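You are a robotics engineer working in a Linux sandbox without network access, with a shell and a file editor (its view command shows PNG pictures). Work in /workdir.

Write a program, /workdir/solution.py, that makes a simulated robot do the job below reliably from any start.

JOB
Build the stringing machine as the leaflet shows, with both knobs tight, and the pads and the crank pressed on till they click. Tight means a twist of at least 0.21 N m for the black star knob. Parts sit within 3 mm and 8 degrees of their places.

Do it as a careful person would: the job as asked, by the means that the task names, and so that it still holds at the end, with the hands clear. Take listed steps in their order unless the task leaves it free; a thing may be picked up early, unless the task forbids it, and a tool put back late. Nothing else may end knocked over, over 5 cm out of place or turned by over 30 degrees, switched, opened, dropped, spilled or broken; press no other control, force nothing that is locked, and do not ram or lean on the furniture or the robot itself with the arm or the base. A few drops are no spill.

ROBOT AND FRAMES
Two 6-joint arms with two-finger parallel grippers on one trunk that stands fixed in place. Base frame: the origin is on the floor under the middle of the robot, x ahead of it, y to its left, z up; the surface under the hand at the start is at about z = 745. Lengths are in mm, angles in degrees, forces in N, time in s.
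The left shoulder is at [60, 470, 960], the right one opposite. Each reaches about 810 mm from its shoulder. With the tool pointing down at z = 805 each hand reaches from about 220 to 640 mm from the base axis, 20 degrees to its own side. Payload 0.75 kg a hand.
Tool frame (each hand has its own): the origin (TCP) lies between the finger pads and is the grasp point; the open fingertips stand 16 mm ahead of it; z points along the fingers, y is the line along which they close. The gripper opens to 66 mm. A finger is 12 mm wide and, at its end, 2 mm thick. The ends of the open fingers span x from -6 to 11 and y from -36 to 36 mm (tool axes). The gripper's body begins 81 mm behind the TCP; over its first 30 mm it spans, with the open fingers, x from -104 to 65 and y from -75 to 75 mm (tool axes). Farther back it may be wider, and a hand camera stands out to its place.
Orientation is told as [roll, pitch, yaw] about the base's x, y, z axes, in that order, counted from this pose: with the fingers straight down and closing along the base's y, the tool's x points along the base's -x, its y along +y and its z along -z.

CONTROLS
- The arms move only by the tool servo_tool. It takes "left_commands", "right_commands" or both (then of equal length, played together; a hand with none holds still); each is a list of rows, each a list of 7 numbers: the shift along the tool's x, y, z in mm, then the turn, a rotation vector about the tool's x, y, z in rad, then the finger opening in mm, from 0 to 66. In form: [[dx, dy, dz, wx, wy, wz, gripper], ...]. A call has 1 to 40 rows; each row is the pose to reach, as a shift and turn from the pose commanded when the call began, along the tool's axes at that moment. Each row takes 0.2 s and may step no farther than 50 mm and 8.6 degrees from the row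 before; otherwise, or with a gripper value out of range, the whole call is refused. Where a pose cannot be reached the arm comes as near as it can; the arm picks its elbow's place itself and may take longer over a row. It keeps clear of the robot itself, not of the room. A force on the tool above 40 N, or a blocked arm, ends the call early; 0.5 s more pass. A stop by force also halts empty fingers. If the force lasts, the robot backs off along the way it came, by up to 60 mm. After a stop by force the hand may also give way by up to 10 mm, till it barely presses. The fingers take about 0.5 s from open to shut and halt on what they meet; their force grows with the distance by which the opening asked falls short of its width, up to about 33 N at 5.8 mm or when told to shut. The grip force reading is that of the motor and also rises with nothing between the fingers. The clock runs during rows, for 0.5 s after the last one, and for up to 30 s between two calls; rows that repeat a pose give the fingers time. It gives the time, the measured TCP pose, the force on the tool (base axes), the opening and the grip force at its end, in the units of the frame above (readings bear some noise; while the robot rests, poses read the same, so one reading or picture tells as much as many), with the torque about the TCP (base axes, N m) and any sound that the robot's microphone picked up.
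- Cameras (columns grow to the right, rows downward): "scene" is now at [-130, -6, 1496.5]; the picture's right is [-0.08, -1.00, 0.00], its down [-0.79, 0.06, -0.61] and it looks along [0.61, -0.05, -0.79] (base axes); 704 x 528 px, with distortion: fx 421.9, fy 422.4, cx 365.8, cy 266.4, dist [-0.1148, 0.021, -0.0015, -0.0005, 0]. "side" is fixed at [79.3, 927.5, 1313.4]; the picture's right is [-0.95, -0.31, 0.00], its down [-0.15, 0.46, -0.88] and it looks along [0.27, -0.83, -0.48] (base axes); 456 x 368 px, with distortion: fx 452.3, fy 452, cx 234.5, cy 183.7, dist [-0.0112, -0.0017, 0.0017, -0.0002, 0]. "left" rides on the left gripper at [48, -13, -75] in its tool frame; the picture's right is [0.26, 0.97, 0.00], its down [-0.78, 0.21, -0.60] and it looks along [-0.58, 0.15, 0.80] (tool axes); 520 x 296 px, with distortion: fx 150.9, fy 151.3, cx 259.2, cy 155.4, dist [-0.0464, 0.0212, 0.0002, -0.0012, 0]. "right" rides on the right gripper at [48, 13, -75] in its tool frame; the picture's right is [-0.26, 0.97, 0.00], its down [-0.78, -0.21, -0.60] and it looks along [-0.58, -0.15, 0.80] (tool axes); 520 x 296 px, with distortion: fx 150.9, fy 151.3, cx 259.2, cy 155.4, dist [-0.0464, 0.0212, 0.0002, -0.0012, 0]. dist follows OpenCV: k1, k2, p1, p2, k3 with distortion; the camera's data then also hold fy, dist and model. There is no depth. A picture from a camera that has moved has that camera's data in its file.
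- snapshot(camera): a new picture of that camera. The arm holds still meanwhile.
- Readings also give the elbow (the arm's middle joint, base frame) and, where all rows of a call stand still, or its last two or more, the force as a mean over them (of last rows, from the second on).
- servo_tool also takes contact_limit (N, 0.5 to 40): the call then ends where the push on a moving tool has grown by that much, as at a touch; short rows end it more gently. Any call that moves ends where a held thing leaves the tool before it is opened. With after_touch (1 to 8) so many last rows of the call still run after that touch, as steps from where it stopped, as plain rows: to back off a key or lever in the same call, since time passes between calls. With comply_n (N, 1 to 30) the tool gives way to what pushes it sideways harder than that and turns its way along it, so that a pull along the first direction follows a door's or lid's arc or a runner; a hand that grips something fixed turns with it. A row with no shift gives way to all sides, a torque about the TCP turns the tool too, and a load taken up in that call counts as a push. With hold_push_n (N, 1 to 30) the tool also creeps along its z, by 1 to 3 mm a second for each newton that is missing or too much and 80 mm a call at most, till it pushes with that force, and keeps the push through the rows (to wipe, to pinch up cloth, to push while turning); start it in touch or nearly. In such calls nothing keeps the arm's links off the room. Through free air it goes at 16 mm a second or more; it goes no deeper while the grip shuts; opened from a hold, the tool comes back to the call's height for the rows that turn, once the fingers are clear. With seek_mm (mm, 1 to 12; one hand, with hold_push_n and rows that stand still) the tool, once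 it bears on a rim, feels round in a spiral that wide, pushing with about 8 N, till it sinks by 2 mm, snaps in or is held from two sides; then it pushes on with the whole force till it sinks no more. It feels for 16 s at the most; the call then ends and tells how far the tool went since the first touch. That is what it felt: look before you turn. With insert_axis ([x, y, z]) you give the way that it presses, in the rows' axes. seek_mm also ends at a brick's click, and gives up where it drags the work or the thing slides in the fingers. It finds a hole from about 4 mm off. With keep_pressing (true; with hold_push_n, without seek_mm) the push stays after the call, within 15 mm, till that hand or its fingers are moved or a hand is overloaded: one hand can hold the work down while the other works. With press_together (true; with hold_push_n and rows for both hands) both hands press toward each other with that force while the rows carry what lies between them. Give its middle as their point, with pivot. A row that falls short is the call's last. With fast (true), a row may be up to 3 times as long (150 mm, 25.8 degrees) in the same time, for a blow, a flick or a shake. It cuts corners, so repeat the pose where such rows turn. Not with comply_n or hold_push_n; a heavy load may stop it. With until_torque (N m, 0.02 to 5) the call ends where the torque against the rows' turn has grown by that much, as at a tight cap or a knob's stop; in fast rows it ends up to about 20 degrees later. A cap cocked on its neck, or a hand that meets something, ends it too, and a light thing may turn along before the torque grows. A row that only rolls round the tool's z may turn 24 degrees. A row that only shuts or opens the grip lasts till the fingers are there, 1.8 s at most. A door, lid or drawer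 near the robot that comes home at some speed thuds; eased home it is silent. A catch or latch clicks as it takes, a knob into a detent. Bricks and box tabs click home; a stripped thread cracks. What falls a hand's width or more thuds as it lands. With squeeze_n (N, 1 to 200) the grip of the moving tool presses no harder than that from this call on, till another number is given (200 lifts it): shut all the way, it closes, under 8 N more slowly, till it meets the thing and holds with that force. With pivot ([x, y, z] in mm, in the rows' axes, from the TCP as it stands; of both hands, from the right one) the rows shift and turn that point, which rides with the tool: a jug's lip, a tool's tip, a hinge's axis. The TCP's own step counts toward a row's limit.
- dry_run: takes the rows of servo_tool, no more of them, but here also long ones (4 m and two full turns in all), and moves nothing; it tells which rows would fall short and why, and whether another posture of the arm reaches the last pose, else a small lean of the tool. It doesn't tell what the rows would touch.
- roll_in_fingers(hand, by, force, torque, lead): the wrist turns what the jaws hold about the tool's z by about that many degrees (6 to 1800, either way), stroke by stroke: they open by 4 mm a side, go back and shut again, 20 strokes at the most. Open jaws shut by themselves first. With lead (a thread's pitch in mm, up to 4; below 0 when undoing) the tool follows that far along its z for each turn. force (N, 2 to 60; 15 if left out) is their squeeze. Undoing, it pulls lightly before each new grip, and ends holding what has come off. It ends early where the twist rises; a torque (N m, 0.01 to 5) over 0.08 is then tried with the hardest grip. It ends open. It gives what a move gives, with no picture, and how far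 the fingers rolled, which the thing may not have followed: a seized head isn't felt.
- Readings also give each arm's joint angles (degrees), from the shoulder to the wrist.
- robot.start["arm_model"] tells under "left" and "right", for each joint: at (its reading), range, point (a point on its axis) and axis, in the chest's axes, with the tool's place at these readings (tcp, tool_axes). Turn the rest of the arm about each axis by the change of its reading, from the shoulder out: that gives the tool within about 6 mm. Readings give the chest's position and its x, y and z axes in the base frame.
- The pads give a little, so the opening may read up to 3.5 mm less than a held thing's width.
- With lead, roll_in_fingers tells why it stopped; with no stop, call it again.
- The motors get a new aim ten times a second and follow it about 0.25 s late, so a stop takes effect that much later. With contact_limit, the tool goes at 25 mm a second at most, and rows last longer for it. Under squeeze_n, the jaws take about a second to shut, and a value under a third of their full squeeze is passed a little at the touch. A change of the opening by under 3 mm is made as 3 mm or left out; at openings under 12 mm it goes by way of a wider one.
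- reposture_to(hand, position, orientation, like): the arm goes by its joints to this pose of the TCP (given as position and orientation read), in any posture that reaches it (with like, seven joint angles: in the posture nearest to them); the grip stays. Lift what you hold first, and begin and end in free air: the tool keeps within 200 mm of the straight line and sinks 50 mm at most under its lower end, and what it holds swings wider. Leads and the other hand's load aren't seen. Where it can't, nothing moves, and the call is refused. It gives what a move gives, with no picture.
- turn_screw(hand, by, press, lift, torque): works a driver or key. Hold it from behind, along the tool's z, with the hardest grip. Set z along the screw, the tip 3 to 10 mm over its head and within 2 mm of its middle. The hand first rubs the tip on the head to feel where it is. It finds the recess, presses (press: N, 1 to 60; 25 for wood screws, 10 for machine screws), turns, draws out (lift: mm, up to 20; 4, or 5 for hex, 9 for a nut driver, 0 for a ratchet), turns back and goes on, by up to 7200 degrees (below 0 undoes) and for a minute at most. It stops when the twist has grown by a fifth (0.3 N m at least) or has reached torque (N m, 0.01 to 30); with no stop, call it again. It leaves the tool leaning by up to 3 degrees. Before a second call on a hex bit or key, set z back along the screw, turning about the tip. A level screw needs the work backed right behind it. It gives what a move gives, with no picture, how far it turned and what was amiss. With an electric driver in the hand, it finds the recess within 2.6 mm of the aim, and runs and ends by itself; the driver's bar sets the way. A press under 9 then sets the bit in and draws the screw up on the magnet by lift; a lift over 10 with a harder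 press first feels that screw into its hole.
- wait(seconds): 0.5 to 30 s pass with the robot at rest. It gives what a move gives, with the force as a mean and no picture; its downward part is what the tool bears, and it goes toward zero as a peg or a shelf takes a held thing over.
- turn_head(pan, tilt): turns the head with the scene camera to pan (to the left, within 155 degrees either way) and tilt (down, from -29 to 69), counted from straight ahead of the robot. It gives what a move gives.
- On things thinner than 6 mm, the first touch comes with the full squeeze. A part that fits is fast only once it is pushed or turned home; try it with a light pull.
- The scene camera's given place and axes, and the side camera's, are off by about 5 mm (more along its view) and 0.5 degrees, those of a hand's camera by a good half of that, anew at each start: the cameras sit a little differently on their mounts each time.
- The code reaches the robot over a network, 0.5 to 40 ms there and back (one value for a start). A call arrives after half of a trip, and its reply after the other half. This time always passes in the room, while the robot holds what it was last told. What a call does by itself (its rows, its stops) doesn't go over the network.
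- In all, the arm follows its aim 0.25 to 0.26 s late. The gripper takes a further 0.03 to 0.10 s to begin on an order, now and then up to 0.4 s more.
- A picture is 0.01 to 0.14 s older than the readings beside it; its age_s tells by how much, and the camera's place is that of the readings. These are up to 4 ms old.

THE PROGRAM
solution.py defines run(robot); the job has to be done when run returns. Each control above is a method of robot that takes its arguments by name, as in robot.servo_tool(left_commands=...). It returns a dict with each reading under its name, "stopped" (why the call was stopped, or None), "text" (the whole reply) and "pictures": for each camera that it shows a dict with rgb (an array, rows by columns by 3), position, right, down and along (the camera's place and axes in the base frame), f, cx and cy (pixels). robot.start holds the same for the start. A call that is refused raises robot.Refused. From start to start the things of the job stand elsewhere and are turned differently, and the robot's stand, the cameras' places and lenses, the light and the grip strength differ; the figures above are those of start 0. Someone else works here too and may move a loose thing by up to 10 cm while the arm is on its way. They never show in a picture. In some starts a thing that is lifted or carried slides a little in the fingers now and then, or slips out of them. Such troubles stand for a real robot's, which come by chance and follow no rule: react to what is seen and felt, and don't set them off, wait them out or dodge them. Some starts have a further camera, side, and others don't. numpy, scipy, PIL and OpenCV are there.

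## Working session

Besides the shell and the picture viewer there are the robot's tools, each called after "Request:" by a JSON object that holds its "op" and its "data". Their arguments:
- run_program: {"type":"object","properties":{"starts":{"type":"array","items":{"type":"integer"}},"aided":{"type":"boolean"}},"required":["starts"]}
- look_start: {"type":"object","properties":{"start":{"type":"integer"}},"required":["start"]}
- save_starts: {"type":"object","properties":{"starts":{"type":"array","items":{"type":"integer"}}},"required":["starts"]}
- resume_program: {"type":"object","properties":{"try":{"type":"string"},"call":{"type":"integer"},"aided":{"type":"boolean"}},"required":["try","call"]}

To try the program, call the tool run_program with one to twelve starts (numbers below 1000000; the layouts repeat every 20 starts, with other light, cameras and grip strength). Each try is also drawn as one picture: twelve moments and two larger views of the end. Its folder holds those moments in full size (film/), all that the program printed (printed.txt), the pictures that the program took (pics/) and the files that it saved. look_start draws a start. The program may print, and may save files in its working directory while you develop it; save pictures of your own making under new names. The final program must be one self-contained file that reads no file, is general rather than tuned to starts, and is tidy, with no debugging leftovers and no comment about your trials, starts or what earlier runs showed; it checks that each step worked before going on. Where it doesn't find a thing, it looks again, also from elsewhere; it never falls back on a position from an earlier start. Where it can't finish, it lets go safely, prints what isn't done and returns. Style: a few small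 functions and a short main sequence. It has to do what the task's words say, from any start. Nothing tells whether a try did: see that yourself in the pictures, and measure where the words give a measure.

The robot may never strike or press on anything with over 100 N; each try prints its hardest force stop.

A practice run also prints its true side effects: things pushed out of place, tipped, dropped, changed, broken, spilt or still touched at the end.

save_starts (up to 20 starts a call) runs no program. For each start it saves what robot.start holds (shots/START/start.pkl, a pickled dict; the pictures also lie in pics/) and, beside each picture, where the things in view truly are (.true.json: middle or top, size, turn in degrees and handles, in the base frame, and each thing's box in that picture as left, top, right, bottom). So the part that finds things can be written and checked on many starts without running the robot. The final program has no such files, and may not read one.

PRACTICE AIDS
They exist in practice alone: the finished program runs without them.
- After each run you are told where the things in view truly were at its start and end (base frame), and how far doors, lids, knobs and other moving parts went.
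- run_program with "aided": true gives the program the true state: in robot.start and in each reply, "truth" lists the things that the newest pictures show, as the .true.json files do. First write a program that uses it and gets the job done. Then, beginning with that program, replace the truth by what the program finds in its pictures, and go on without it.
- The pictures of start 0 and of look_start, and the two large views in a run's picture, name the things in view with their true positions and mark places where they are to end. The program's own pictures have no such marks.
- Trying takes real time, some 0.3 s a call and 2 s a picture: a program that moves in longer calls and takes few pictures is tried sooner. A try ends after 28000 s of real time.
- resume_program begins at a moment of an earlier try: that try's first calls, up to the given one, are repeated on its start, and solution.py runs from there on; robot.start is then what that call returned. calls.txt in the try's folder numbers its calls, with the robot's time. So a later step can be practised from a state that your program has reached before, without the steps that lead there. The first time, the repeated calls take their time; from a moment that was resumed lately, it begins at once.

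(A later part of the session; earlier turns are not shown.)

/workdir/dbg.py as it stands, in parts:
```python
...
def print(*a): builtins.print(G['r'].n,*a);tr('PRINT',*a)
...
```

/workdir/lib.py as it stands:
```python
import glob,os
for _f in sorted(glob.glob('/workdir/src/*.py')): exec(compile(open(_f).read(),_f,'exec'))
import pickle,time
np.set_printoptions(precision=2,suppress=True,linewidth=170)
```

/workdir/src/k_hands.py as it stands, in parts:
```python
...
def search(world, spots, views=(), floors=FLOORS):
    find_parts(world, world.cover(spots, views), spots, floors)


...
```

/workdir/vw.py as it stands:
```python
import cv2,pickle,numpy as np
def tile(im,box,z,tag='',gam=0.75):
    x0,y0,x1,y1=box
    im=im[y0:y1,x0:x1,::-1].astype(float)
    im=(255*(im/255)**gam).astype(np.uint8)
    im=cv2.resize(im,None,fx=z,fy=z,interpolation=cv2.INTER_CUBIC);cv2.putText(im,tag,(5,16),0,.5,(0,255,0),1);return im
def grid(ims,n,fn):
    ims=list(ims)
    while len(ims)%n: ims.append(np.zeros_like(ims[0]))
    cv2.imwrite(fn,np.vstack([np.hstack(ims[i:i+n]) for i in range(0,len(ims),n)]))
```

```bash
cd /workdir && cat src/h_search.py src/i_plan.py
```

```text
# ---------------------------------------------------------------- finding loose parts

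CELL, BINS = 3.0, 8
FLOORS = (TABLE, TABLE + BOARD, TABLE + DECK)


def paints(view, base):
    """For each pixel, how much it looks like each of the parts' colours."""
    if view.paints is not None:
        return view.paints
    red, green, blue = np.moveaxis((view.smooth + 3) / (table_grey(view, base) + 3), 2, 0)
    light = (red + green + blue) / 3

    def over(value, limit, spread):
        return np.clip((value - limit) / spread + 0.5, 0, 1)

    plain = over(blue / red, 0.68, 0.2) * over(red / blue, 0.75, 0.2) * over(red / green, 0.8, 0.1)
    view.paints = np.dstack([over(red / green, 1.8, 0.4), over(green / blue, 2.15, 0.5) * over(green / red, 0.62, 0.1),
                             over(green / red, 1.25, 0.2) * over(green / blue, 1.2, 0.2), plain * over(-light, -0.55, 0.15),
                             plain * over(light, 0.55, 0.15), over(red / blue, 1.5, 0.3) * over(green / red, 0.6, 0.1)])
    return view.paints


class Evidence:
    """Colours and level edges in a grid of cells over the table, as a mean over several pictures."""

    def __init__(self, world, views, spots, height):
        self.corner = np.r_[spots[:, :2].min(0) - 60, TABLE]
        xs, ys = (np.arange(self.corner[k], spots[:, k].max() + 60, CELL) for k in (0, 1))
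        self.grid = np.stack(np.meshgrid(xs, ys, indexing="ij"), -1)
        self.wanted = cKDTree(spots[:, :2]).query(self.grid)[0] < 50
        sums = np.zeros((int(height / CELL) + 1, len(xs), len(ys), 9), np.float32)
        for view in views:
            layers = np.dstack([paints(view, world.base), view.free_of(world.furniture[:1] + world.built)]).astype(np.float32)
            for k, total in enumerate(sums):
                points = level(self.grid[::4, ::4].reshape(-1, 2) + 1.5 * CELL, TABLE + k * CELL)
                rays = points - view.pose[:3, 3]
                span = np.linalg.norm(rays, axis=1)
                worth = np.minimum(view.focal[0] / span, 0.7) ** 2 * np.clip(-rays[:, 2] / span * 2 - 0.9, 0, 1)
                coarse = np.c_[view.pixels(points), worth].reshape(*self.grid[::4, ::4].shape[:2], 3).astype(np.float32)
                fine = cv2.resize(coarse, None, fx=4, fy=4)[:len(xs), :len(ys)]
                where = np.ascontiguousarray(fine[..., :2])
                colours = cv2.remap(view.smooth, where, None, cv2.INTER_LINEAR, borderMode=cv2.BORDER_REPLICATE)
                shares = np.dstack([cv2.remap(part, where, None, cv2.INTER_LINEAR) for part in (layers[..., :4], layers[..., 4:])])
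                total += np.dstack([shares[..., :6], *self.steps(colours), 1 + 0 * fine[..., 2]]) * (shares[..., 6:] * fine[..., 2:])
        means = np.moveaxis(sums[..., :8] / (sums[..., 8:] + 0.08), -1, 0)
        turns = np.arange(BINS) * 2 * np.pi / BINS
        self.maps = np.array([*means[:6], *(means[6] * np.cos(t) + means[7] * np.sin(t) for t in turns)], np.float32)

    @staticmethod
    def steps(colours):
        """The strength of the edges times the cosine and the sine of twice their heading."""
        dx, dy = (cv2.Sobel(np.sqrt(colours), cv2.CV_32F, *order) for order in ((0, 1), (1, 0)))
        xx, yy, xy = (cv2.transform(a * b, np.ones((1, 3))) for a, b in ((dx, dx), (dy, dy), (dx, dy)))
        return (yy - xx) / (xx + yy + 12), -2 * xy / (xx + yy + 12)

    def score(self, kind, at):
        """How well the part fits at each cell, set at the given pose from there."""
        shape, turn = kind.shape, at[:3, :3]
        tangents = shape.tangents @ turn.T
        rows = np.flatnonzero(shape.sharp & (abs(tangents[:, 2]) < 0.3) & (np.maximum(shape.n0 @ turn[2], shape.n1 @ turn[2]) > 0.7))
        rows = rows[shape.hides(turn[2] * 1e3, shape.points[rows]) == 0]
        rows = rows[::len(rows) // 70 + 1]
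        headings = np.round(np.arctan2(tangents[rows, 1], tangents[rows, 0]) / np.pi * BINS).astype(int) % BINS
        halo = carry(at, kind.halo)
        worth = 0.4 if kind.colour in (PALE, BROWN) else 1.0
        total = np.zeros(self.grid.shape[:2], np.float32)
        for points, channels, weight in ((carry(at, shape.points[rows]), 6 + headings, len(rows) / (len(rows) + 20)),
                                         (carry(at, kind.core), [kind.colour] * 99, worth),
                                         (halo[halo[:, 2] > 0], [kind.colour] * 99, -worth * (worth == 1))):
            for (i, j, k), channel in zip(np.round(points / CELL).astype(int), channels):
                cut = self.maps[channel, min(k, self.maps.shape[1] - 1), max(i, 0):, max(j, 0):]
                part = total[max(-i, 0):, max(-j, 0):][:len(cut), :cut.shape[1]]
                part += cut[:len(part), :part.shape[1]] * np.float32(weight / len(points))
        return total

    def likely(self, kind, floors, count):
        """For the best few places, the best pose in each way of lying."""
        tries = []
        for rest in kind.rests:
            period = 360 / kind.turns if abs(rest[2, 2]) > 0.9 else 360
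            yaws = np.arange(0, period, min(20, 330 / kind.shape.radius) if period > 15 else period)
            poses = [laid(kind.shape, spin(Z * yaw * DEG) @ rest, floor - TABLE) for yaw in yaws for floor in floors]
            scores = np.array([self.score(kind, at) for at in poses])
            tries.append((scores.max(0), scores.argmax(0), poses))
        best, places = np.where(self.wanted, np.max([t[0] for t in tries], 0), -9), []
        for _ in range(count):
            apart = np.linalg.norm(self.grid - self.grid[np.unravel_index(best.argmax(), best.shape)], axis=2)
            cells = [np.unravel_index(np.where(apart < 12, scores, -9).argmax(), apart.shape) for scores, _, _ in tries]
            places += [shifted(poses[which[cell]], np.r_[self.grid[cell], TABLE])
                       for cell, (scores, which, poses) in zip(cells, tries) if scores[cell] > max(0.75 * best.max(), 0.4)]
            best[apart < max(16, 0.5 * kind.shape.radius)] = -9
        return places

    def rule_out(self, part):
        """Nothing else lies where this part does."""
        points = carry(part.pose, part.shape.points)[:, :2]
        self.wanted &= cKDTree(points).query(self.grid, distance_upper_bound=9)[0] > 8


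def laid(shape, axes, floor):
    """The pose with these axes that has the shape's middle over the origin and its lowest point on the floor."""
    return pose(np.r_[-(axes @ shape.middle)[:2], floor - (shape.corners @ axes[2]).min()], axes)


def leanings(world, shape, at):
    """The pose set down on what is under it: as it is and, across an edge, also tipped toward the lower side."""
    middle, ways = carry(at, shape.middle), level(circle(1), 0)
    heights = world.ground(middle + ways * min(shape.radius, 50))
    downhill = unit((heights.mean() - heights) @ ways)
    poses = []
    for tilt in (0, 8, 18) if np.ptp(heights) else (0,):
        turned = pose(middle) @ pose(axes=spin(np.cross(Z, downhill) * tilt * DEG)) @ pose(-middle) @ at
        points = carry(turned, shape.points)
        poses.append(shifted(turned, Z * (world.ground(points) - points[:, 2]).max()))
    return poses + [at] if abs(poses[0][2, 3] - at[2, 3]) > 3 else poses


def refit(world, part, views):
    """Fits a loose part to several pictures, lays it exactly level if it nearly is, and notes its merit."""
    kind, blockers = part.kind, world.things([part]) + world.furniture[:1]
    part.guess, part.sure = part.pose, sureness([6, 6, 4], [10, 10, 15])
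    fit(views, [part], blockers, (5, 3, 2, 1.5), still=True)
    if kind.reversible and part.pose[2, 2] < 0:
        part.pose = part.pose @ pose(2 * part.shape.middle, ON_HEAD)
    axes = part.pose[:3, :3]
    up = max((like[:3, :3] @ rest[2] for rest in kind.rests for like in kind.likes), key=lambda up: up @ axes[2])
    floor = min(FLOORS, key=lambda z: abs(z - carry(part.pose, part.shape.corners)[:, 2].min()))
    even = shifted(laid(part.shape, spin(np.cross(axes @ up, Z)) @ axes, floor), part.middle() * [1, 1, 0])
    part.even = abs(carry(even - part.pose, part.shape.corners)[:, 2]).max() < 2.8
    if part.even:
        part.pose = part.guess = even
        part.sure = sureness([4, 4, 0.05], [0.05, 0.05, 10])
        fit(views, [part], blockers, (2, 1.5), still=True)
    part.sure, part.views, part.merit = None, views, merit(world, part, views)
    return part


def merit(world, part, views):
    """How well the pictures bear the part out, in its edges and its colour; 0 to 1."""
    blockers = world.things([part]) + world.furniture[:1]
    borne, shown = agreement(views, [part], blockers)
    core, shares = carry(part.pose, part.kind.core), [0.5]
    for view in views:
        pixels = view.pixels(core)
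        column, row = pixels[view.inside(pixels) & view.unhidden(core, blockers + view.blockers)].round().astype(int).T
        shares += list(paints(view, world.base)[row, column, part.kind.colour])
    return borne / (shown + 3) * min(1, 0.4 + np.mean(shares))


def improved(world, part, views):
    """The part refitted, also turned by quarters about its thickest piece or slid along its length if that fits better."""
    best, centre = refit(world, Part(part.kind, part.pose), views), pose(part.kind.core.mean(0))
    changes = [centre @ pose(axes=spin(turn * 90 * DEG)) @ inverse(centre) for turn in (X, -X, Y, -Y, 2 * X, 2 * Y, Z / 3)
               if len(part.kind.rests) > 1] + [pose(X * by) for by in (-30, -20, -10, 10, 20, 30) if part.shape is BAR]
    for _ in range(2):
        start = best
        for change in changes:
            best = max(best, refit(world, Part(part.kind, start.pose @ change), views), key=lambda p: p.merit)
        if best.merit < start.merit + 0.03:
            break
    return best


def best_views(views, spot, count=6):
    views = [view for view in views if view.inside(view.pixels(spot[None]), 8)[0] and view.unhidden(spot[None], view.blockers)[0]]
    return sorted(views, key=lambda view: np.sum((view.pose[:3, 3] - spot) ** 2) ** 1.5
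                  / view.focal[0] ** 2 / max(view.pose[2, 3] - spot[2], 1))[:count]


def has_room(world, part):
    core = carry(part.pose, part.kind.core)
    return all(other.shape.distance(carry(inverse(other.pose), core), 0) > -1.5 for other in world.things())


def find_parts(world, views, spots, floors=FLOORS[:2]):
    """Adds to the loose parts those that are missing and that the views show near the spots."""
    evidence = Evidence(world, views, spots, max(floors) - TABLE + 48)
    for part in world.loose:
        evidence.rule_out(part)
    for kind in filter(world.lacking, KINDS.values()):
        found = []
        for at in evidence.likely(kind, floors, world.lacking(kind) + 2):
            seen = best_views(views, carry(at, kind.shape.middle))
            found += [refit(world, Part(kind, start), seen) for start in leanings(world, kind.shape, at) if seen]
        for part in sorted(found, key=lambda p: -p.merit):
            if world.lacking(kind) and part.merit > 0.3 and has_room(world, part):
                part = part if part.plain() else improved(world, part, part.views)
                if part.merit > 0.42:
                    world.loose.append(part)
                    evidence.rule_out(part)


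# ---------------------------------------------------------------- choosing grips

HAND_CORNERS = np.vstack([carry(body.pose, body.shape.corners) for body in hand_at(np.eye(4), 50)])
HAND_CORNERS = HAND_CORNERS[ConvexHull(HAND_CORNERS).vertices]


def backed_off(tool, by):
    """The tool raised within the plane of its fingers."""
    return shifted(tool, by * unit(Z - tool[2, 1] * tool[:3, 1]))


def strain(joints):
    """A cost for postures near the joints' ends or with the arm stretched."""
    spare = leeway(joints)
    cost = np.maximum(0, 1 - spare / 20) ** 2 * 8 + np.maximum(0, 55 - joints[..., 2] / DEG) / 8 + abs(joints[..., 5]) / 3
    return np.where(spare > 0, cost, np.inf)


def crowding(hand, other_hand):
    apart = clearance(hand, other_hand, 55)
    return (55 - apart) ** 2 / 200 if apart > 18 else np.inf


class Station:
    """A place for a part in its equally good poses, and the cost of each arm's each grip there.

    The costs first count the arm's posture only; check adds what the things nearby take of the room.
    beside holds the other hand, if that will be near.
    """

    def __init__(self, world, part, at, rise, taking, side=0, beside=(), grips=None):
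        self.world, self.part, self.taking, self.beside = world, part, taking, beside
        self.grips = grips or part.kind.grips
        self.poses = at @ part.kind.likes
        self.tools = self.poses[:, None] @ self.grips.poses
        lean = np.degrees(np.arccos(np.clip(-self.tools[..., 2, 2], -1, 1)))
        lowest = (self.tools[..., 2, :3] @ HAND_CORNERS.T).min(-1) + self.tools[..., 2, 3]
        fair = (lean < 72) & (lowest > TABLE + 0.8) & (abs(self.tools[..., 2, 1]) < 0.6)
        self.costs, self.openings = np.full((2, *lean.shape), np.inf), {}
        for costs, arm in zip(self.costs, world.arms):
            if arm.side * side >= 0:
                low, high = (strain(arm.joints_to(self.tools[fair] + pose(Z * up) - np.eye(4))) for up in (0, rise))
                costs[fair] = np.maximum(low, high) + (lean[fair] / 22) ** 2

    def check(self, index):
        """Finds the best opening for one arm, pose and grip, and charges for a lack of room."""
        world, tool, best = self.world, self.tools[index[1:]], (np.inf, None)
        own, others = [Body(self.part.shape, self.poses[index[1]])], [b for b in world.loose if b is not self.part]
        for extra, charge in ((18, 0), (12, 1), (7, 4)) if self.taking else ((9, 0),):
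            opening = min(self.grips.widths[index[2]] + extra, OPEN)
            housing, *fingers = hand_at(tool, opening)
            wide = world.room([housing], [self.part], 16)
            flanks = [finger for up in (3, 12, 24) for finger in hand_at(backed_off(tool, up), opening)[1:]]
            beside = world.room(flanks, [self.part], 3.8) if wide > 4 else 0
            if beside > 1.5 and world.room(fingers, [self.part], 1) > 0.6 and clearance(flanks, own, 2) > 1:
                around = clearance(fingers, others, 8)
                best = min(best, (charge + (16 - wide) ** 2 / 20 + (3.8 - beside) * 3 + (8 - around) ** 2 / 8, opening))
            if wide <= 4 or best[0] <= charge + 1:
                break
        self.costs[index] += best[0] + crowding([b for up in (0, 50) for b in hand_at(backed_off(tool, up), 50)], self.beside)
        self.openings[index] = best[1]

    def choice(self, arm, grip):
        return arm, int(self.costs[arm, :, grip].argmin()), grip

    def best(self):
        """The cheapest arm, pose and grip."""
        while np.isfinite(self.costs.min()):
            index = tuple(map(int, np.unravel_index(self.costs.argmin(), self.costs.shape)))
            if index in self.openings:
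                return index
            self.check(index)
        raise Setback(f"no hand can get at the {self.part.kind.name}")


def free_spots(world, part, near):
    """Level places with room round them: the nearest to the given spot and a few more, spread out."""
    spots = table_spots(world, spacing=25)
    local = carry(inverse(world.base.pose), spots)
    spots = spots[(local[:, 0] > -400) & (local[:, 0] < 520) & (local[:, 1] < 130) & (spots[:, 0] > 250)]
    rim = level(circle(min(part.shape.radius, 90) + 12, sides=12), 0)
    spots = np.array([np.r_[spot[:2], world.ground(spot + rim)[0]] for spot in spots if not np.ptp(world.ground(spot + rim))])
    things = np.vstack([carry(b.pose, b.shape.points) for b in world.things([part, *world.boards]) + world.furniture])
    gaps = cKDTree(things[:, :2]).query(spots[:, :2])[0] - part.shape.radius
    chosen = []
    for k in np.argsort(np.linalg.norm(spots - near, axis=1) / 8 - np.minimum(gaps, 70)):
        if gaps[k] > 12 and len(chosen) < 7 and all(np.linalg.norm(spots[k] - other) > 70 + 15 * len(chosen) for other in chosen):
            chosen.append(spots[k])
    return chosen


def stops_for(world, part, near, **options):
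    """Stations where the part can be set down and taken anew."""
    kind, stops = part.kind, []
    for spot, rest in itertools.product(free_spots(world, part, near), kind.rests[kind.name == "pin":]):
        period = 360 // kind.turns if abs(rest[2, 2]) > 0.9 else 360
        for yaw in range(0, period, 30):
            at = shifted(laid(kind.shape, spin(Z * yaw * DEG) @ rest, 0), spot)
            if kind.shape.radius < 90 or world.room([Body(kind.shape, shifted(at, Z * 12))], [part], 10) > 9:
                stops.append(Station(world, part, at, 55, True, **options))
    return stops


def best_chain(source, goal, stops):
    """The cost and the cheapest legs (from, to, arm, grip) that take a part to its goal, set down at stops on the way."""
    costs = source.grips.costs
    least = {station: station.costs.min(1) for station in (source, goal, *stops)}
    while True:
        ahead = [(least[goal] + costs, None)]
        table = np.array([least[stop] for stop in stops])
        for _ in range(2 if stops else 0):
            onward = table + (table + ahead[-1][0]).min((1, 2), keepdims=True) + 8
            ahead.append((onward.min(0) + costs / 4, onward.argmin(0)))
        totals = [(least[source] + cost).min() for cost, _ in ahead]
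        if np.isinf(min(totals)):
            return np.inf, []
        legs, here = [], source
        for cost, via in ahead[int(np.argmin(totals))::-1]:
            arm, grip = np.unravel_index((least[here] + cost).argmin(), cost.shape)
            legs.append((here, goal if via is None else stops[via[arm, grip]], int(arm), int(grip)))
            here = legs[-1][1]
        unchecked = [(station, station.choice(*leg[2:])) for leg in legs for station in leg[:2]
                     if station.choice(*leg[2:]) not in station.openings]
        if not unchecked:
            return min(totals), legs
        station, index = unchecked[0]
        station.check(index)
        least[station] = station.costs.min(1)


def next_leg(world, part, goal):
    """The first leg of the part's way to its goal, and the cost of the whole way."""
    source = Station(world, part, part.pose, 60, True)
    cost, legs = best_chain(source, goal, [])
    if cost > 18:
        cost, legs = best_chain(source, goal, stops_for(world, part, part.middle()))
    return cost, legs


def drawn_back(tool, by):
    """The tool raised and drawn back along its fingers."""
    return shifted(tool, by * unit(Z - tool[:3, 2]))


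def poke_at(world, arm, spot, keep_off=(), without=()):
    """The cost and the tool pose that set the shut fingertips on the spot, well away from the bodies in keep_off."""
    choices, best = [], (np.inf, None)
    for out, aside, roll in itertools.product(range(-6, 67, 6), range(-40, 41, 10), range(-165, 166, 30)):
        axes = hand_axes(arm, spot, out, aside, roll)
        tips = np.array([[x, y, FINGER_TIP] for x in (1, 10.5) for y in (2, -2)]) @ axes.T
        tool = pose(spot - tips[tips[:, 2] < tips[:, 2].min() + 1].mean(0), axes)
        cost = strain(arm.joints_to(np.array([tool, drawn_back(tool, 40)]))).max()
        choices.append((cost + (np.arccos(-axes[2, 2]) / (25 * DEG)) ** 2, tool))
    for cost, tool in sorted(choices, key=lambda choice: choice[0]):
        if cost >= best[0]:
            break
        housing, *fingers = hand_at(shifted(tool, Z * 5), 0)
        wide = world.room([housing], without, 25)
        if wide > 10 and world.room(fingers, without, 5) > 3.5:
            cost += (25 - wide) ** 2 / 40 + (40 - clearance([housing, *fingers], keep_off, 40)) ** 2 / 200
            best = min(best, (cost, tool), key=lambda choice: choice[0])
    return best


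def holding_pose(world, arm, work):
    """Where the arm can hold the bar down so that it doesn't tip while the other hand presses at work, or None."""
    beyond_pin = carry(inverse(world.base.pose), work)[0] > 0
    spots = [(-22, 0, DECK + 26)] if beyond_pin else [(*BUSH, DECK + 45.7), (34, 0, DECK + 26)]
    for spot in carry(world.base.pose, spots):
        tool = poke_at(world, arm, spot, [Body(WORK_ROOM, pose(work))])[1]
        if tool is not None:
            return tool
    return None


class Strokes:
    """A way for a hand to turn a knob clockwise round its stud, through span degrees at a time."""

    STEP, SPARE, OPENING = 6.0, 18.0, 48.0

    def __init__(self, seat, lean, span):
        axes = spin(Y * lean * DEG) @ POINTING_DOWN
        self.seat, self.span = seat, span
        self.grip = pose(Z * (15 + abs(lean) / 24) - axes @ [PAD_MIDDLE, 0, FINGER_TIP - 9], axes)

    def tool(self, angle, height):
        return self.seat @ flat(0, 0, height, -angle * DEG) @ self.grip

    def arc(self, start, end, height):
        count = int(np.ceil(abs(end - start) / self.STEP))
        return np.array([self.tool(angle, height) for angle in np.linspace(start, end, count + 1)])

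    def angle(self, tool):
        turn = -yaw_of(inverse(self.seat) @ tool @ inverse(self.grip)) / DEG
        return self.span / 2 + wrapped(turn - self.span / 2, 360)

    def swept(self):
        tools = (*self.arc(0, self.span + self.SPARE, 0)[::3], self.tool(0, 45))
        return [body for tool in tools for body in hand_at(tool, self.OPENING)]


def plan_strokes(world, arm, knob, seat, beside):
    """The best strokes for a knob at its seat that keep clear of the other hand beside it."""
    choices = []
    for span, lean, start in itertools.product((180, 120, 60), range(-48, 49, 8), range(0, 360, 10)):
        strokes = Strokes(seat @ flat(0, 0, 0, start * DEG), lean, span)
        joints = arm.joints_to(np.array([strokes.tool(0, 45), *strokes.arc(0, span + strokes.SPARE, 8)]))
        if abs(np.diff(joints[1:], axis=0)).max() < 14 * DEG:
            choices.append((strain(joints).max() + (lean / 14) ** 2 + 600 / span, strokes))
    best = (np.inf, None)
    for cost, strokes in sorted(choices, key=lambda choice: choice[0]):
        if cost + 1 >= best[0]:
            break
        if world.room(strokes.swept(), [knob], 3) > 2:
            best = min(best, (cost + crowding(strokes.swept(), beside), strokes), key=lambda choice: choice[0])
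    if best[1] is None:
        raise Setback("no way to turn the knob was found")
    return best[1]
```

```bash
cd /workdir && cat src/d_shapes.py; cat rv.py | head -60; grep -n "===== pad" runs/028_start49/trace.txt | head -2
```

```text
# ---------------------------------------------------------------- the things of the job

TABLE = 745.0
BOARD = 9.0
DECK = 33.7
BUSH, SPINDLE, POST = (60, 0), (236.5, 0), 150
FORK_PINS = ((42, 70), (42, -70))

SLAB = prism(oblong(-165, 273.7, -59.4, 59.4), 3, DECK)
BASE = Shape(
    [SLAB, rod(7.8, DECK, DECK + 36), rod(10.7, DECK, DECK + 12, BUSH), rod(23.3, DECK, DECK + 6, SPINDLE),
     rod(15.3, DECK, DECK + 46, SPINDLE), rod(5.4, DECK, DECK + 89.5, SPINDLE),
     prism(square(8, SPINDLE), DECK + 89.5, DECK + 100)],
    [(circle(4.3, BUSH, 16), DECK + 12, 1)]
    + [(circle(3.1, (x, y), 8), DECK + 0.5, 1) for x in (-146, 173.3) for y in (-44.8, 44.8)], spacing=4)
BOARDS = {1: Shape([prism(oblong(-165, 165, -99.7, 99.7), 0, BOARD)], spacing=6),
          -1: Shape([prism(oblong(-165, 165, -104.7, 104.7), 0, BOARD)], spacing=6)}


def through(outline, height):
    return [(outline, height, 1), (outline, 0, -1)]


def fork_arm(pin):
    way = unit(np.array([36, np.sign(pin[1]) * 50]))
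    turns = np.linspace(-90, 90, 7) * DEG
    tip = pin + np.outer(np.cos(turns), way * 10.5) + np.outer(np.sin(turns), way[::-1] * [12, -12])
    return prism(np.r_[tip, np.array([[-8, 20], [17, 20]]) * np.sign(pin)], 0, 9.2)


RING = Shape([rod(27, 0, 12)], through(circle(8.3), 12))
BAR = Shape([prism(oblong(-170, 170, -24, 24), 0, 14)]
            + [solid for x in (-POST, POST) for solid in (prism(square(11.7, (x, 0)), 14, 67), rod(3.6, 67, 82, (x, 0)))],
            through(circle(8.3), 14) + through(circle(4.3, (60, 0), 16), 14) + through(circle(4.3, (-60, 0), 16), 14),
            spacing=3)
PIN = Shape([rod(10, 22.3, 42, chamfer=1.1), rod(3.8, 0, 22.3)])
TOWER = Shape([prism(square(40), 0, 45)], through(square(13), 45))
FORK = Shape([prism(square(39.8), 0, 9.2), prism(oblong(-36, -20, -14, 14), 0, 9.2)]
             + [solid for pin in FORK_PINS for solid in (fork_arm(pin), rod(3.7, 9.2, 22, pin))], through(square(13), 9.2))
KNOB = Shape([prism(circle(14.2, sides=6), 8, 22), rod(8.7, 0, 8)], [(circle(3.7, sides=16), 0, -1)])
PAD = Shape([rod(9, 0, 20, chamfer=1.4)], [(circle(4, sides=16), 0, -1)])
WHEEL = Shape([rod(26, 0, 10.2)], through(circle(6.6, sides=16), 10.2))
DRUM = Shape([rod(22, 0, 4), rod(15, 4, 30), rod(22, 30, 34)], through(circle(6.1, sides=16), 34))
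CRANK = Shape([prism(square(21.6), 0, 12.3), prism(oblong(10.8, 59.6, -6.5, 6.5), 0, 9.5), rod(8, 9.5, 40, (50, 0), 1.3)],
              through(square(9), 12.3))
HOLDER = Shape([rod(11.7, 0, 24)], [(circle(4.3, sides=16), 24, 1)])

FINGER = np.array([[10.5, 0, 16], [1, 0, 16], [10.5, 2, 16], [1, 2, 16], [27, 0, -42], [27, 10, -42], [-20, 0, -50],
                   [-20, 18, -50], [20, 20, -40]])
KNUCKLE = np.array([[x, y, z] for y in (0, 26) for x, z in
                    ((29, -46), (31, -52), (28, -58), (22, -81), (-24, -81), (-24, -50), (24, -42))])
FINGERS = {side: Shape([FINGER * [1, side, 1], KNUCKLE * [1, side, 1]], spacing=4) for side in (1, -1)}
HOUSING = Shape([prism(oblong(-30, 30, -75, 75), -104, -81), prism(oblong(-32, 32, -40, 40), -225, -104),
                 prism(oblong(30, 65, -28, 28), -100, -66),
                 np.array([[x, y, z] for y in (-23, 23) for x, z in ((-30, -100), (-103, -94), (-113, -117), (-74, -137), (-30, -125))])],
                spacing=6)
PLATE = Shape([prism(oblong(-100, 181, -630, 630), 700, 834)], spacing=12)
LEAFLET = Shape([np.array([[x, y, z] for x in (-170, 320) for y, z in ((165, 0), (265, 290), (400, 0))])], spacing=12)
WORK_ROOM = Shape([rod(30, 0, 90), rod(85, 90, 260)], spacing=20)
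from off import *
import json,sys
def load_run(run):
    d=glob.glob(f'/workdir/runs/{run}*')[0];k=pickle.load(open(d+'/views.pkl','rb'));js=sorted(glob.glob(d+'/pics/*_left.json')+glob.glob(d+'/pics/*_right.json'))
    P=[(j,json.load(open(j))) for j in js if not os.path.basename(j).startswith('000')]
    for e in k['views']:
        c=[(j,p) for j,p in P if np.abs(np.array(p['position'])-e['told'][:3,3]).max()<.06]
        e['src']=c[0] if c else None
    return k
def view_of(e):
    j,p=e['src'];v=View(dict(p,rgb=cv2.imread(j[:-5]+'.png')[:,:,::-1].copy()));v.pose=v.guess=e['pose'];v.tool,v.gap,v.joints=e['tool'],e['gap'],e['joints']
    v.blockers=[Body(FINGERS[s], v.tool @ pose((0, s * v.gap / 2, 0)), margin=2.5) for s in (1, -1)];return v
def bodies_of(k,e):
    B=[Body(BASE,k['base'])]+[Body(KINDS[p[0]].shape,p[1]) for p in e['loose']+e['built']];h=e['held'][e['hand']=='right']
    if h: B.append(Body(KINDS[h[0]].shape,e['pose']@inverse(nudged(camera_mount(1 if e['hand']=='left' else -1),k['errors'][e['hand']=='right'][12:]))@h[1]))
    return B
def world_of(k,e):
    from fake import dry_world
    w,_=dry_world(0);w.base=Body(BASE,k['base']);w.boards=[Body(BOARDS[s],p) for s,p in zip((1,-1),k['boards'])];w.furniture=[Body(s,p) for s,p in zip((PLATE,LEAFLET),k['fur'])]
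    for a,x in zip(w.arms,k['errors']): a.errors=x
    for n,p,m,ev,i in e['loose']: q=Part(KINDS[n],p);q.merit,q.even,q.inspected=m,ev,i;w.loose.append(q)
    w.built=[Part(KINDS[n],p) for n,p in e['built']];return w
if __name__=='__main__':
    k=load_run(sys.argv[1]);lo,hi=int(sys.argv[2]),int(sys.argv[3]);z=float(sys.argv[4]) if len(sys.argv)>4 else 1
    E=[e for e in k['views'] if lo<=e['n']<=hi and e['src']];box=(130,20,390,280) if z>1 else None
    grid([draw(view_of(e),bodies_of(k,e) if len(sys.argv)<6 else [],int(z),box,tag='%d %s'%(e['n'],e['hand'])) for e in E],min(len(E),3),'v/rv.png')
84:616/1699 ===== pad
94:656/1815 ===== pad
```

```bash
cd /workdir && awk '/===== pad/{f=1} f' runs/028_start49/trace.txt | head -60 | cut -c1-190
```

```text
616/1699 ===== pad
625/1732   bear left 20.0 F[ 7.7 -6.2 30.9]
632/1752 take pad right True merit 0.73 lean 9 open 36 gap 16.6 [ 338.3 -460.4  755. ]
636/1771  sight in_hand [-0.2  0.5  0.3  0.1  1.4 -0. ] view [ 0.  -0.   0.1  0.  -0.   0.1]
638/1776  hover lean 11 [ 0.2  0.5 -0.   0.3 -0.4 -0.1]
640/1779  lower True [-0.2  0.8  1.3  0.4 -0.6  0.1] F[ -8.5 -11.4   2.3]
645/1789    > heard: snap
645/1789   bear right 3 F[-1.3 -2.7 18.7]
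646/1790  press True F[7.5 7.2 5. ]
656/1815 gauge pad 0.8 [ 0.2  0.4  0.  -0.   0.   0. ] m 0.64 T[-3.7  2.3  1.2] y8 t0
656/1815 ===== pad
666/1851   bear left 20.0 F[ 0.   2.1 28. ]
674/1867 take pad right True merit 0.73 lean 30 open 36 gap 16.8 [ 278.1 -308.7  764. ]
677/1885  sight in_hand [-1.9 -0.   3.5 -0.  -0.4 -0. ] view [-0.1 -0.4  0.3  0.1 -0.1  0.1]
680/1891  hover lean 30 [-0.   0.  -0.8 -0.3 -0.2 -0.2]
682/1895  lower False [ 1.6  2.3  8.6  0.8 -0.6  0.2] F[5.8 4.5 9.8]
685/1898  sight in_hand [ 2.5  0.2 -3.   0.1 -0.2  0. ] view [ 0.2 -0.6  1.   0.1 -0.1  0.1]
689/1906  hover lean 30 [ 0.  -0.3 -0.8 -0.1 -0.2  0.1]
691/1924    > the right : [0.3, 0.3, -0.8]
691/1924  lower False [ 3.   1.6 12.3  1.5 -1.   1.2] F[7.8 6.7 9.9]
695/1929  sight in_hand [-0.1  0.1  0.   0.   0.2  0. ] view [ 0.1 -0.8  1.1  0.  -0.1  0. ]
698/1934  hover lean 30 [ 0.5  0.2  0.5  0.2 -0.2 -0.1]
700/1954    > the right : [-0.2, -0.3, -0.8]
700/1954  lower False [ 2.1  1.3 12.1  1.4 -1.4 -0.7] F[8.5 5.4 8.4]
701/1956 PRINT trying again: the pad doesn't go on
709/1990  sight in_hand [-4.  -0.2  6.6 -0.   0.5 -0. ] view [ 0.1  0.2 -0.7 -0.  -0.   0.1]
712/1994  hover lean 30 [-0.1  0.8  0.2 -0.  -0.   0. ]
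715/2000 put [ 457.1 -379.4  754. ] [0. 0. 1.]
721/2016 inspect pad 0.55 True [ 455.4 -376.8  764. ] [-0.  0.  1.] T[-1.4  3.  -0. ] y-16 t0
729/2045   bear left 20.0 F[ 1.9  0.6 28.5]
737/2068 take pad right True merit 0.74 lean 29 open 36 gap 16.8 [ 456.8 -376.3  764. ]
740/2084  sight in_hand [ 1.7  0.6  1.1  0.1 -0.5 -0. ] view [ 0.4 -0.4  0.1  0.1 -0.  -0. ]
747/2096  hover lean 29 [ 1.  -1.8 -1.  -0.1  0.1 -0.1]
749/2115    > the right : [0.7, 0.0, -0.9]
749/2115  lower False [ 4.1  0.1 12.   1.2 -1.4  1.3] F[5.1 3.9 9.5]
753/2120  sight in_hand [-0.6 -0.1  2.4  0.   1.5 -0. ] view [ 0.6 -0.6  0.4  0.1 -0.  -0. ]
755/2124  hover lean 30 [-0.1  0.6  0.6  0.4 -0.4  0.1]
757/2136    > the right : [0.7, 1.3, 0.7] stop 3 (left hand): the force on the tool passed its limit at 40 N (the readings are from after the stop); 
758/2137   bear left 20.0 F[ 0.4  2.4 21.2]
758/2137  lower False [ 1.6  3.3 12.6  2.  -2.   0.1] F[-12.3  -9.1   0.1]
762/2142  sight in_hand [ 0.1  0.  -0.2  0.   0.7 -0. ] view [ 0.6 -0.5 -0.2  0.1 -0.  -0. ]
766/2149  hover lean 31 [ 0.4  0.6  0.6  0.  -0.2  0.4]
768/2168    > the right : [0.4, 0.9, -0.7]
768/2168  lower False [ 2.   3.3 10.1  1.4 -1.2  1.6] F[ 4.1  2.6 11.2]
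769/2170 PRINT trying again: the pad doesn't go on
778/2199  sight in_hand [-0.  -0.1 -0.  -0.  -0.3  0. ] view [ 1.   0.6 -0.2  0.1  0.  -0. ]
784/2210  hover lean 31 [ 0.1  0.5  1.1 -0.2 -0.1 -0.3]
787/2216 put [333.6  46.  745. ] [0. 0. 1.]
795/2251 inspect pad 0.63 True [329.8  44.  755. ] [-0.  0.  1.] T[-2.8  2.2 -0. ] y-45 t0
804/2278   bear left 20.0 F[-1.3  3.6 31.6]
813/2302 take pad right True merit 0.64 lean 29 open 36 gap 16.8 [329.6  43.7 755. ]
816/2314  sight in_hand [-0.3  0.2  0.   0.   0.1 -0. ] view [ 0.2 -0.6  0.3  0.1  0.   0. ]
822/2325  hover lean 29 [-0.5  0.4  0.6 -0.2 -0.3  0.2]
824/2344    > the right : [0.7, 0.6, -0.9]
824/2344  lower False [ 2.4  2.9 12.4  0.9 -1.1  1.3] F[-0.9  0.1 10.4]
828/2348  sight in_hand [ 1.   0.3  0.6  0.  -0.5 -0. ] view [ 0.1 -0.9  0.5  0.  -0.   0. ]
835/2360  hover lean 29 [ 0.3  1.3  3.6  0.3 -0.1  0.2]
837/2379    > the right : [-0.3, 0.2, -0.3]
837/2379  lower False [ 0.8  3.2 13.   1.6 -1.7  1.2] F[11.7  9.   8.7]
841/2384  sight in_hand [-0.7 -0.   2.4 -0.   1.4  0. ] view [ 0.3 -0.6  0.3  0.1  0.   0. ]
```

```bash
cd /workdir && python3 rv.py 028_start49 676 696 3 && cat off.py | head -50
```

```text
from lib import *
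from vw import *
def draw(view,bodies,z=2,box=None,gam=.75,blockers=(),tag=''):
    im=(255*(view.rgb[:,:,::-1]/255.)**gam).astype(np.uint8)
    x0,y0,x1,y1=box or (0,0,im.shape[1],im.shape[0])
    im=cv2.resize(im[y0:y1,x0:x1],None,fx=z,fy=z,interpolation=cv2.INTER_CUBIC)
    if bodies:
      E=Edges(view,bodies,blockers)
      if len(E.at):
        E.search(1.5);tr=E.misfit(E.points(),1.2)[1]
        for k,u in enumerate(E.at):
            c=(0,255,0) if tr[k]>.15 else (255,0,255)
            x,y=np.round((u-[x0,y0]+.5)*z-.5).astype(int)
            if 0<=x<im.shape[1] and 0<=y<im.shape[0]: im[y:y+1+(z>2),x:x+1+(z>2)]=c
    cv2.putText(im,tag,(4,14),0,.5,(255,255,0))
    return im
def around(v,pt,r=60):
    h,w=v.rgb.shape[:2];u=v.pixels(np.array([pt]))[0].astype(int);x=np.clip(u[0]-r,0,w-2*r);y=np.clip(u[1]-r,0,h-2*r);return (x,y,x+2*r,y+2*r)
class FakeArm(Arm):
    def __init__(s,name,errors=None):
        s.name=name;s.side=1 if name=='left' else -1;s.errors=np.zeros(18) if errors is None else errors;s.guess=np.zeros(18);s.sure=np.diag(ERROR_SPREADS**-2);s.gap=66
def load(run):
    L,k=pickle.load(open(glob.glob(f'/workdir/runs/{run}*/log.pkl')[0],'rb'))
    for l in L:
        v=l['v']=View(l['pic']);v.pose=v.guess=l['pose'];v.joints=l['joints'];v.gap=l['gap'];v.tool=l.get('tool')
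        if v.tool is not None: v.blockers=[Body(FINGERS[s], v.tool @ pose((0, s * v.gap / 2, 0)), margin=2.5) for s in (1, -1)]
    return L,k
```

View /workdir/v/rv.png

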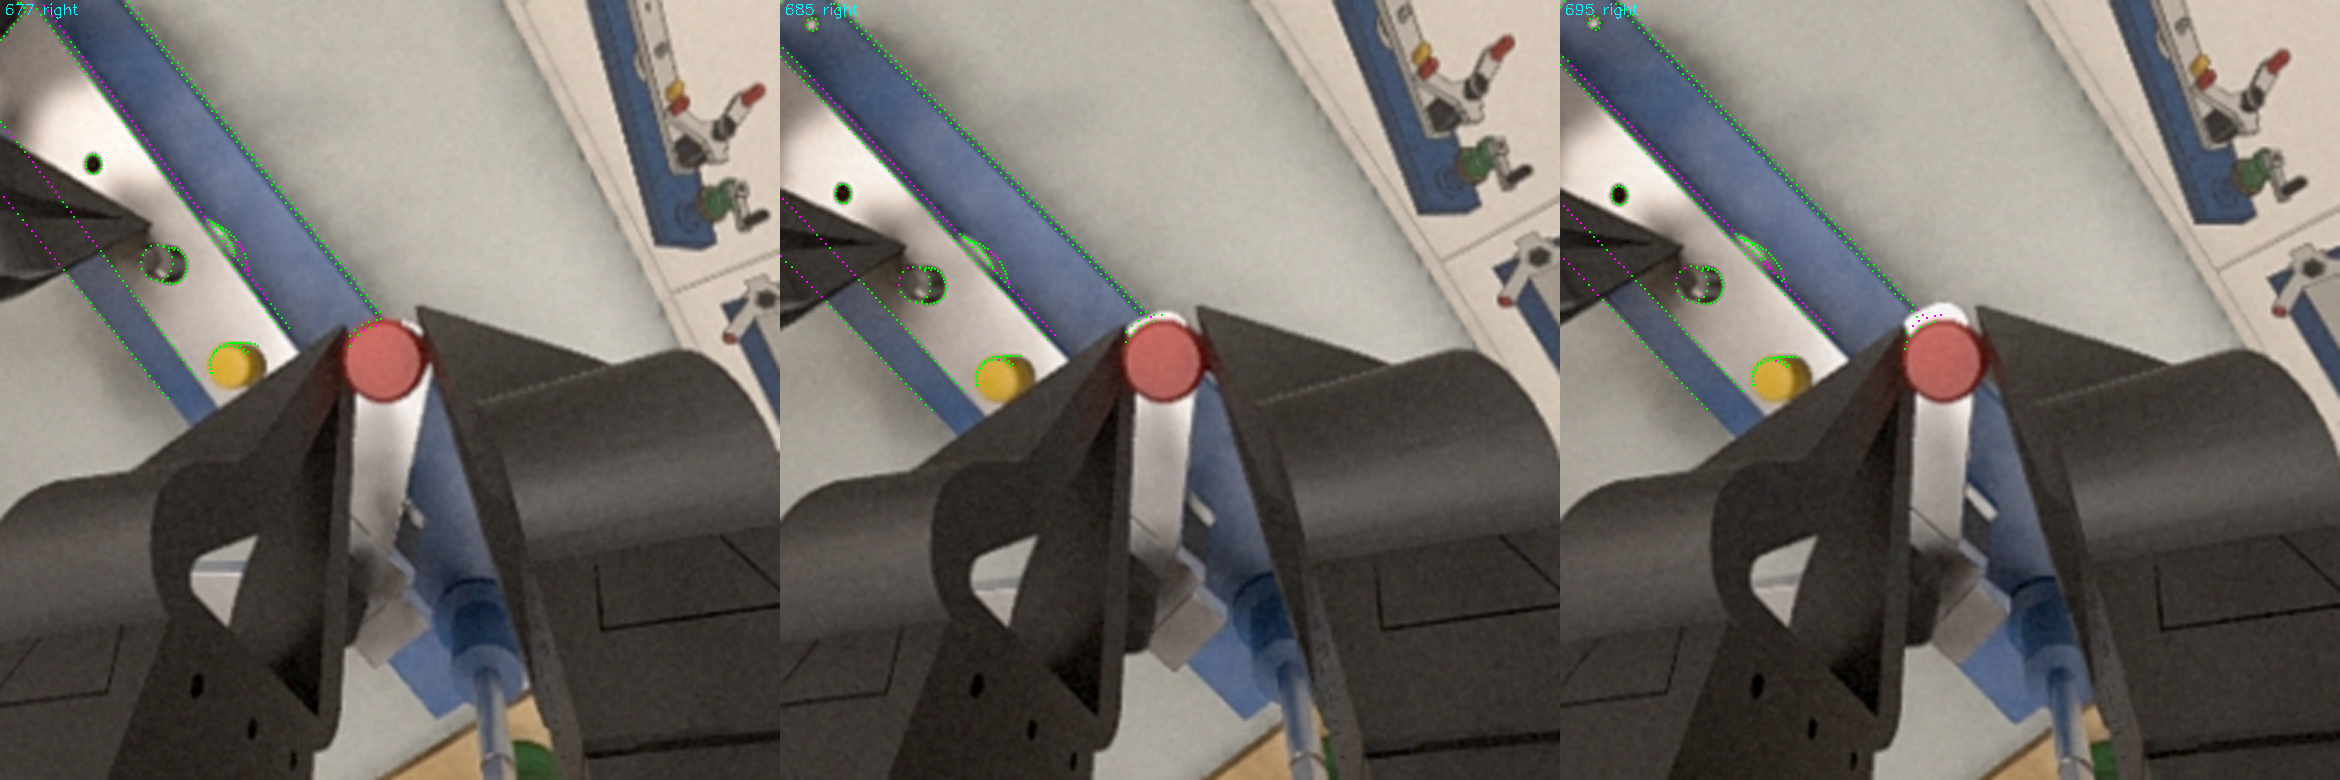

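```bash
cd /workdir && cat > st.py <<'E'
import sys,re,glob,collections
R=collections.defaultdict(list)
for d in sorted(glob.glob('runs/%s*'%sys.argv[1])):
    try: L=open(d+'/trace.txt').read().split('\n')
    except: continue
    kind=None;lean=None;seek=0;first=True;k=0
    for l in L:
        if '=====' in l: kind=l.split()[-1];first=True;k+=1
        m=re.search(r'hover lean (\d+)',l)
        if m: lean=int(m[1]);seek=0
        if re.search(r'> the (left|right) :',l): seek+=1
        m=re.search(r' lower (True|False)',l)
        if m:
            if first: R[kind].append('%s:%d%s'%(d[-2:],lean,('' if m[1]=='True' else 'X')+'s'*seek))
            first=False
for k,v in R.items(): print(k,' '.join(v))
E
python3 st.py 028; grep -h "> the" runs/028_start*/trace.txt | sed 's/.*> //' | cut -c1-60 | tr '\n' ';' | sed 's/the left : //g;s/the right : //g' | cut -c1-3500
```

```text
ring 41:22s 42:20Xs 43:0s 45:29 46:20s 47:11 48:11s 49:8s 50:19s 51:20Xs
bar 41:19s 43:0s 45:0 46:19s 47:9 48:0s 49:9s 50:9
pin 41:30s 43:7 45:48s 46:28 47:20Xs 48:8 49:48 50:30ss
tower 41:11 41:9s 43:0 43:29s 45:7s 45:0s 46:0 46:6 48:0 48:10 49:3 49:21s 50:0 50:0
fork 41:21s 41:1s 43:0 43:20 45:0 45:0 46:1s 46:0s 48:19 48:0 49:9 49:11 50:10s 50:0
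knob 41:2s 41:5s 43:12s 43:17 45:17s 45:0 46:5s 46:13Xs 48:22s 48:6 49:5s 49:6 50:6 50:2
pad 41:50s 41:29s 41:22X 43:21s 43:49Xs 43:1 43:10Xs 45:10 45:9s 45:19 48:50 48:21X 48:0 48:0 49:11 49:30X 50:20 50:10s 50:9Xs 50:9
wheel 43:7 48:0 50:0
drum 43:10 48:0 50:0
crank 43:9 48:0s 50:1s
[-0.3, 1.0, -34.5] stop 3 (left hand): sank; ;[-2.2, 1.5, -24.3] stop 3 (left hand): sank; ;[-3.0, 0.2, -14.5] stop 3 (left hand): sank; ;[2.3, -0.9, -54.4] stop 3 (right hand): sank; ;[-2.2, 3.0, -3.8];[-0.5, -0.5, -7.1] stop 3 (right hand): sank; ;[1.2, 2.9, -6.0];[3.4, -1.8, -5.3];[-1.1, -0.8, -10.3] stop 3 (right hand): sank; ;[0.2, -0.2, -10.6] stop 3 (right hand): sank; ;[-3.4, 0.4, -12.1] stop 3 (left hand): sank; ;[-5.6, 3.5, -11.1] stop 3 (left hand): sank; ;[-0.8, 1.4, -1.6];[0.1, 1.6, -1.4];[-12.0, -5.0, -11.9] stop 3 (left hand): sank; ;[-1.2, 0.8, -1.4];[-8.4, -2.6, -12.8] stop 3 (left hand): sank; ;[-0.5, 0.1, -5.7] stop 3 (left hand): sank; ;[4.0, -3.0, -18.6] stop 3 (left hand): sank; ;[-0.7, 0.0, -34.5] stop 3 (left hand): sank; ;[-2.3, 1.1, -23.8] stop 3 (left hand): sank; ;[1.1, -0.7, -53.8] stop 3 (right hand): sank; ;[1.8, 0.2, -4.7];[0.7, 8.2, -12.9] stop 3 (right hand): sank; ;[0.5, -0.8, -0.8];[0.0, -1.2, -1.1];[0.0, -1.2, -0.9];[2.9, 0.6, -1.7];[-1.0, -1.5, -1.5];[3.5, 2.0, -2.1];[3.9, 2.7, -0.1];[-4.8, -1.1, -2.6];[7.1, 6.8, 0.5];[-13.3, -11.6, -20.2] stop 3 (left hand): sank; ;[0.5, 0.4, -8.8] stop 3 (left hand): sank; ;[0.1, 0.4, -19.8] stop 3 (left hand): sank; ;[-1.9, 0.9, -37.1] stop 3 (left hand): sank; ;[-5.5, -1.7, -53.8] stop 3 (right hand): sank; ;[-0.3, 0.8, -6.4] stop 3 (left hand): sank; ;[1.8, 0.4, -9.9] stop 3 (right hand): sank; ;[2.8, 0.3, -10.5] stop 3 (left hand): sank; ;[-0.8, 0.8, -32.9] stop 3 (left hand): sank; ;[0.1, -0.3, -0.4] stop 3 (left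 hand): the force o;[-4.7, 1.6, -11.1] stop 3 (left hand): sank; ;[-1.4, -2.6, -2.3];[-5.4, 2.2, -5.8] stop 3 (left hand): sank; ;[-4.3, -4.1, -5.9] stop 3 (right hand): sank; ;[-1.8, -0.4, -0.2];[-2.1, -0.2, -0.6];[0.7, 0.8, -0.5];[-9.4, 3.5, -12.7] stop 3 (left hand): sank; ;[3.5, 4.1, -6.7] stop 3 (left hand): sank; ;[-0.9, -0.8, -0.1];[-1.0, -0.8, -0.1];[-0.8, -1.2, -0.1];[-1.0, -0.9, -0.1];[-1.3, -0.1, -3.4];[1.3, 1.1, -8.8] stop 3 (left hand): sank; ;[0.4, -1.1, -0.1];[0.3, -1.0, 0.0];[0.2, -0.8, -1.8];[-4.7, 0.3, -9.0] stop 3 (left hand): sank; ;[1.7, 0.5, -17.7] stop 3 (left hand): sank; ;[-0.2, 0.1, -34.1] stop 3 (left hand): sank; ;[-2.1, 0.9, -23.5] stop 3 (left hand): sank; ;[0.0, 1.0, -1.8];[-0.6, -0.6, -8.8] stop 3 (right hand): sank; ;[-0.8, 1.2, -34.3] stop 3 (left hand): sank; ;[-2.7, 1.5, -24.2] stop 3 (left hand): sank; ;[-6.8, -1.9, -55.5] stop 3 (right hand): sank; ;[-2.4, 1.2, -5.7] stop 3 (left hand): sank; ;[0.3, 0.3, -0.8];[-0.2, -0.3, -0.8];[0.7, 0.0, -0.9];[0.7, 1.3, 0.7] stop 3 (left hand): the force on;[0.4, 0.9, -0.7];[0.7, 0.6, -0.9];[-0.3, 0.2, -0.3];[0.2, 0.0, -0.7];[0.2, -0.1, -1.1];[0.1, -0.1, -0.5];[1.1, 1.2, -1.1];[0.5, 0.4, -0.9];[0.1, -0.1, -0.5];[0.5, 0.4, -0.9];[0.3, 0.3, -0.8];[0.6, 0.4, -0.8];[0.3, 0.6, -1.0];[-0.9, -0.1, -0.6];[0.1, 0.3, -0.9];[1.5, 0.8, -0.9];[-2.4, 2.6, -11.0] stop 3 (right hand): sank; ;[-0.8, 0.5, -33.9] stop 3 (left hand): sank; ;[-4.8, 0.7, -14.2] stop 3 (left hand): sank; ;[1.4, -0.4, -0.5];[0.9, 0.6, -5.5] stop 3 (left hand): sank; ;[0.3, -0.8, -9.3] stop 3 (right hand): sank; ;[1.0, -0.6, -0.9];[2.6, -1.8, -1.0];[-3.0, 1.4, -0.4];[0.1, 0.9, -2.1];[-0.6, -1.0, -0.9];[-0.3, -0.6, -0.8];[1.3, 1.3, -10.1] stop 3 (left hand): sank; ;[-0.7, -0.4, -9.0] stop 3 (right hand): sank; ;[0.4, 0.8, 0.0];[-1.7, -4.8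, -37.5] stop 3 (left hand): sank; ;[0.7, 0.1, 0.0];[0.0, 1.0, -0.1];[0.7, -0.1, -0.1];
```

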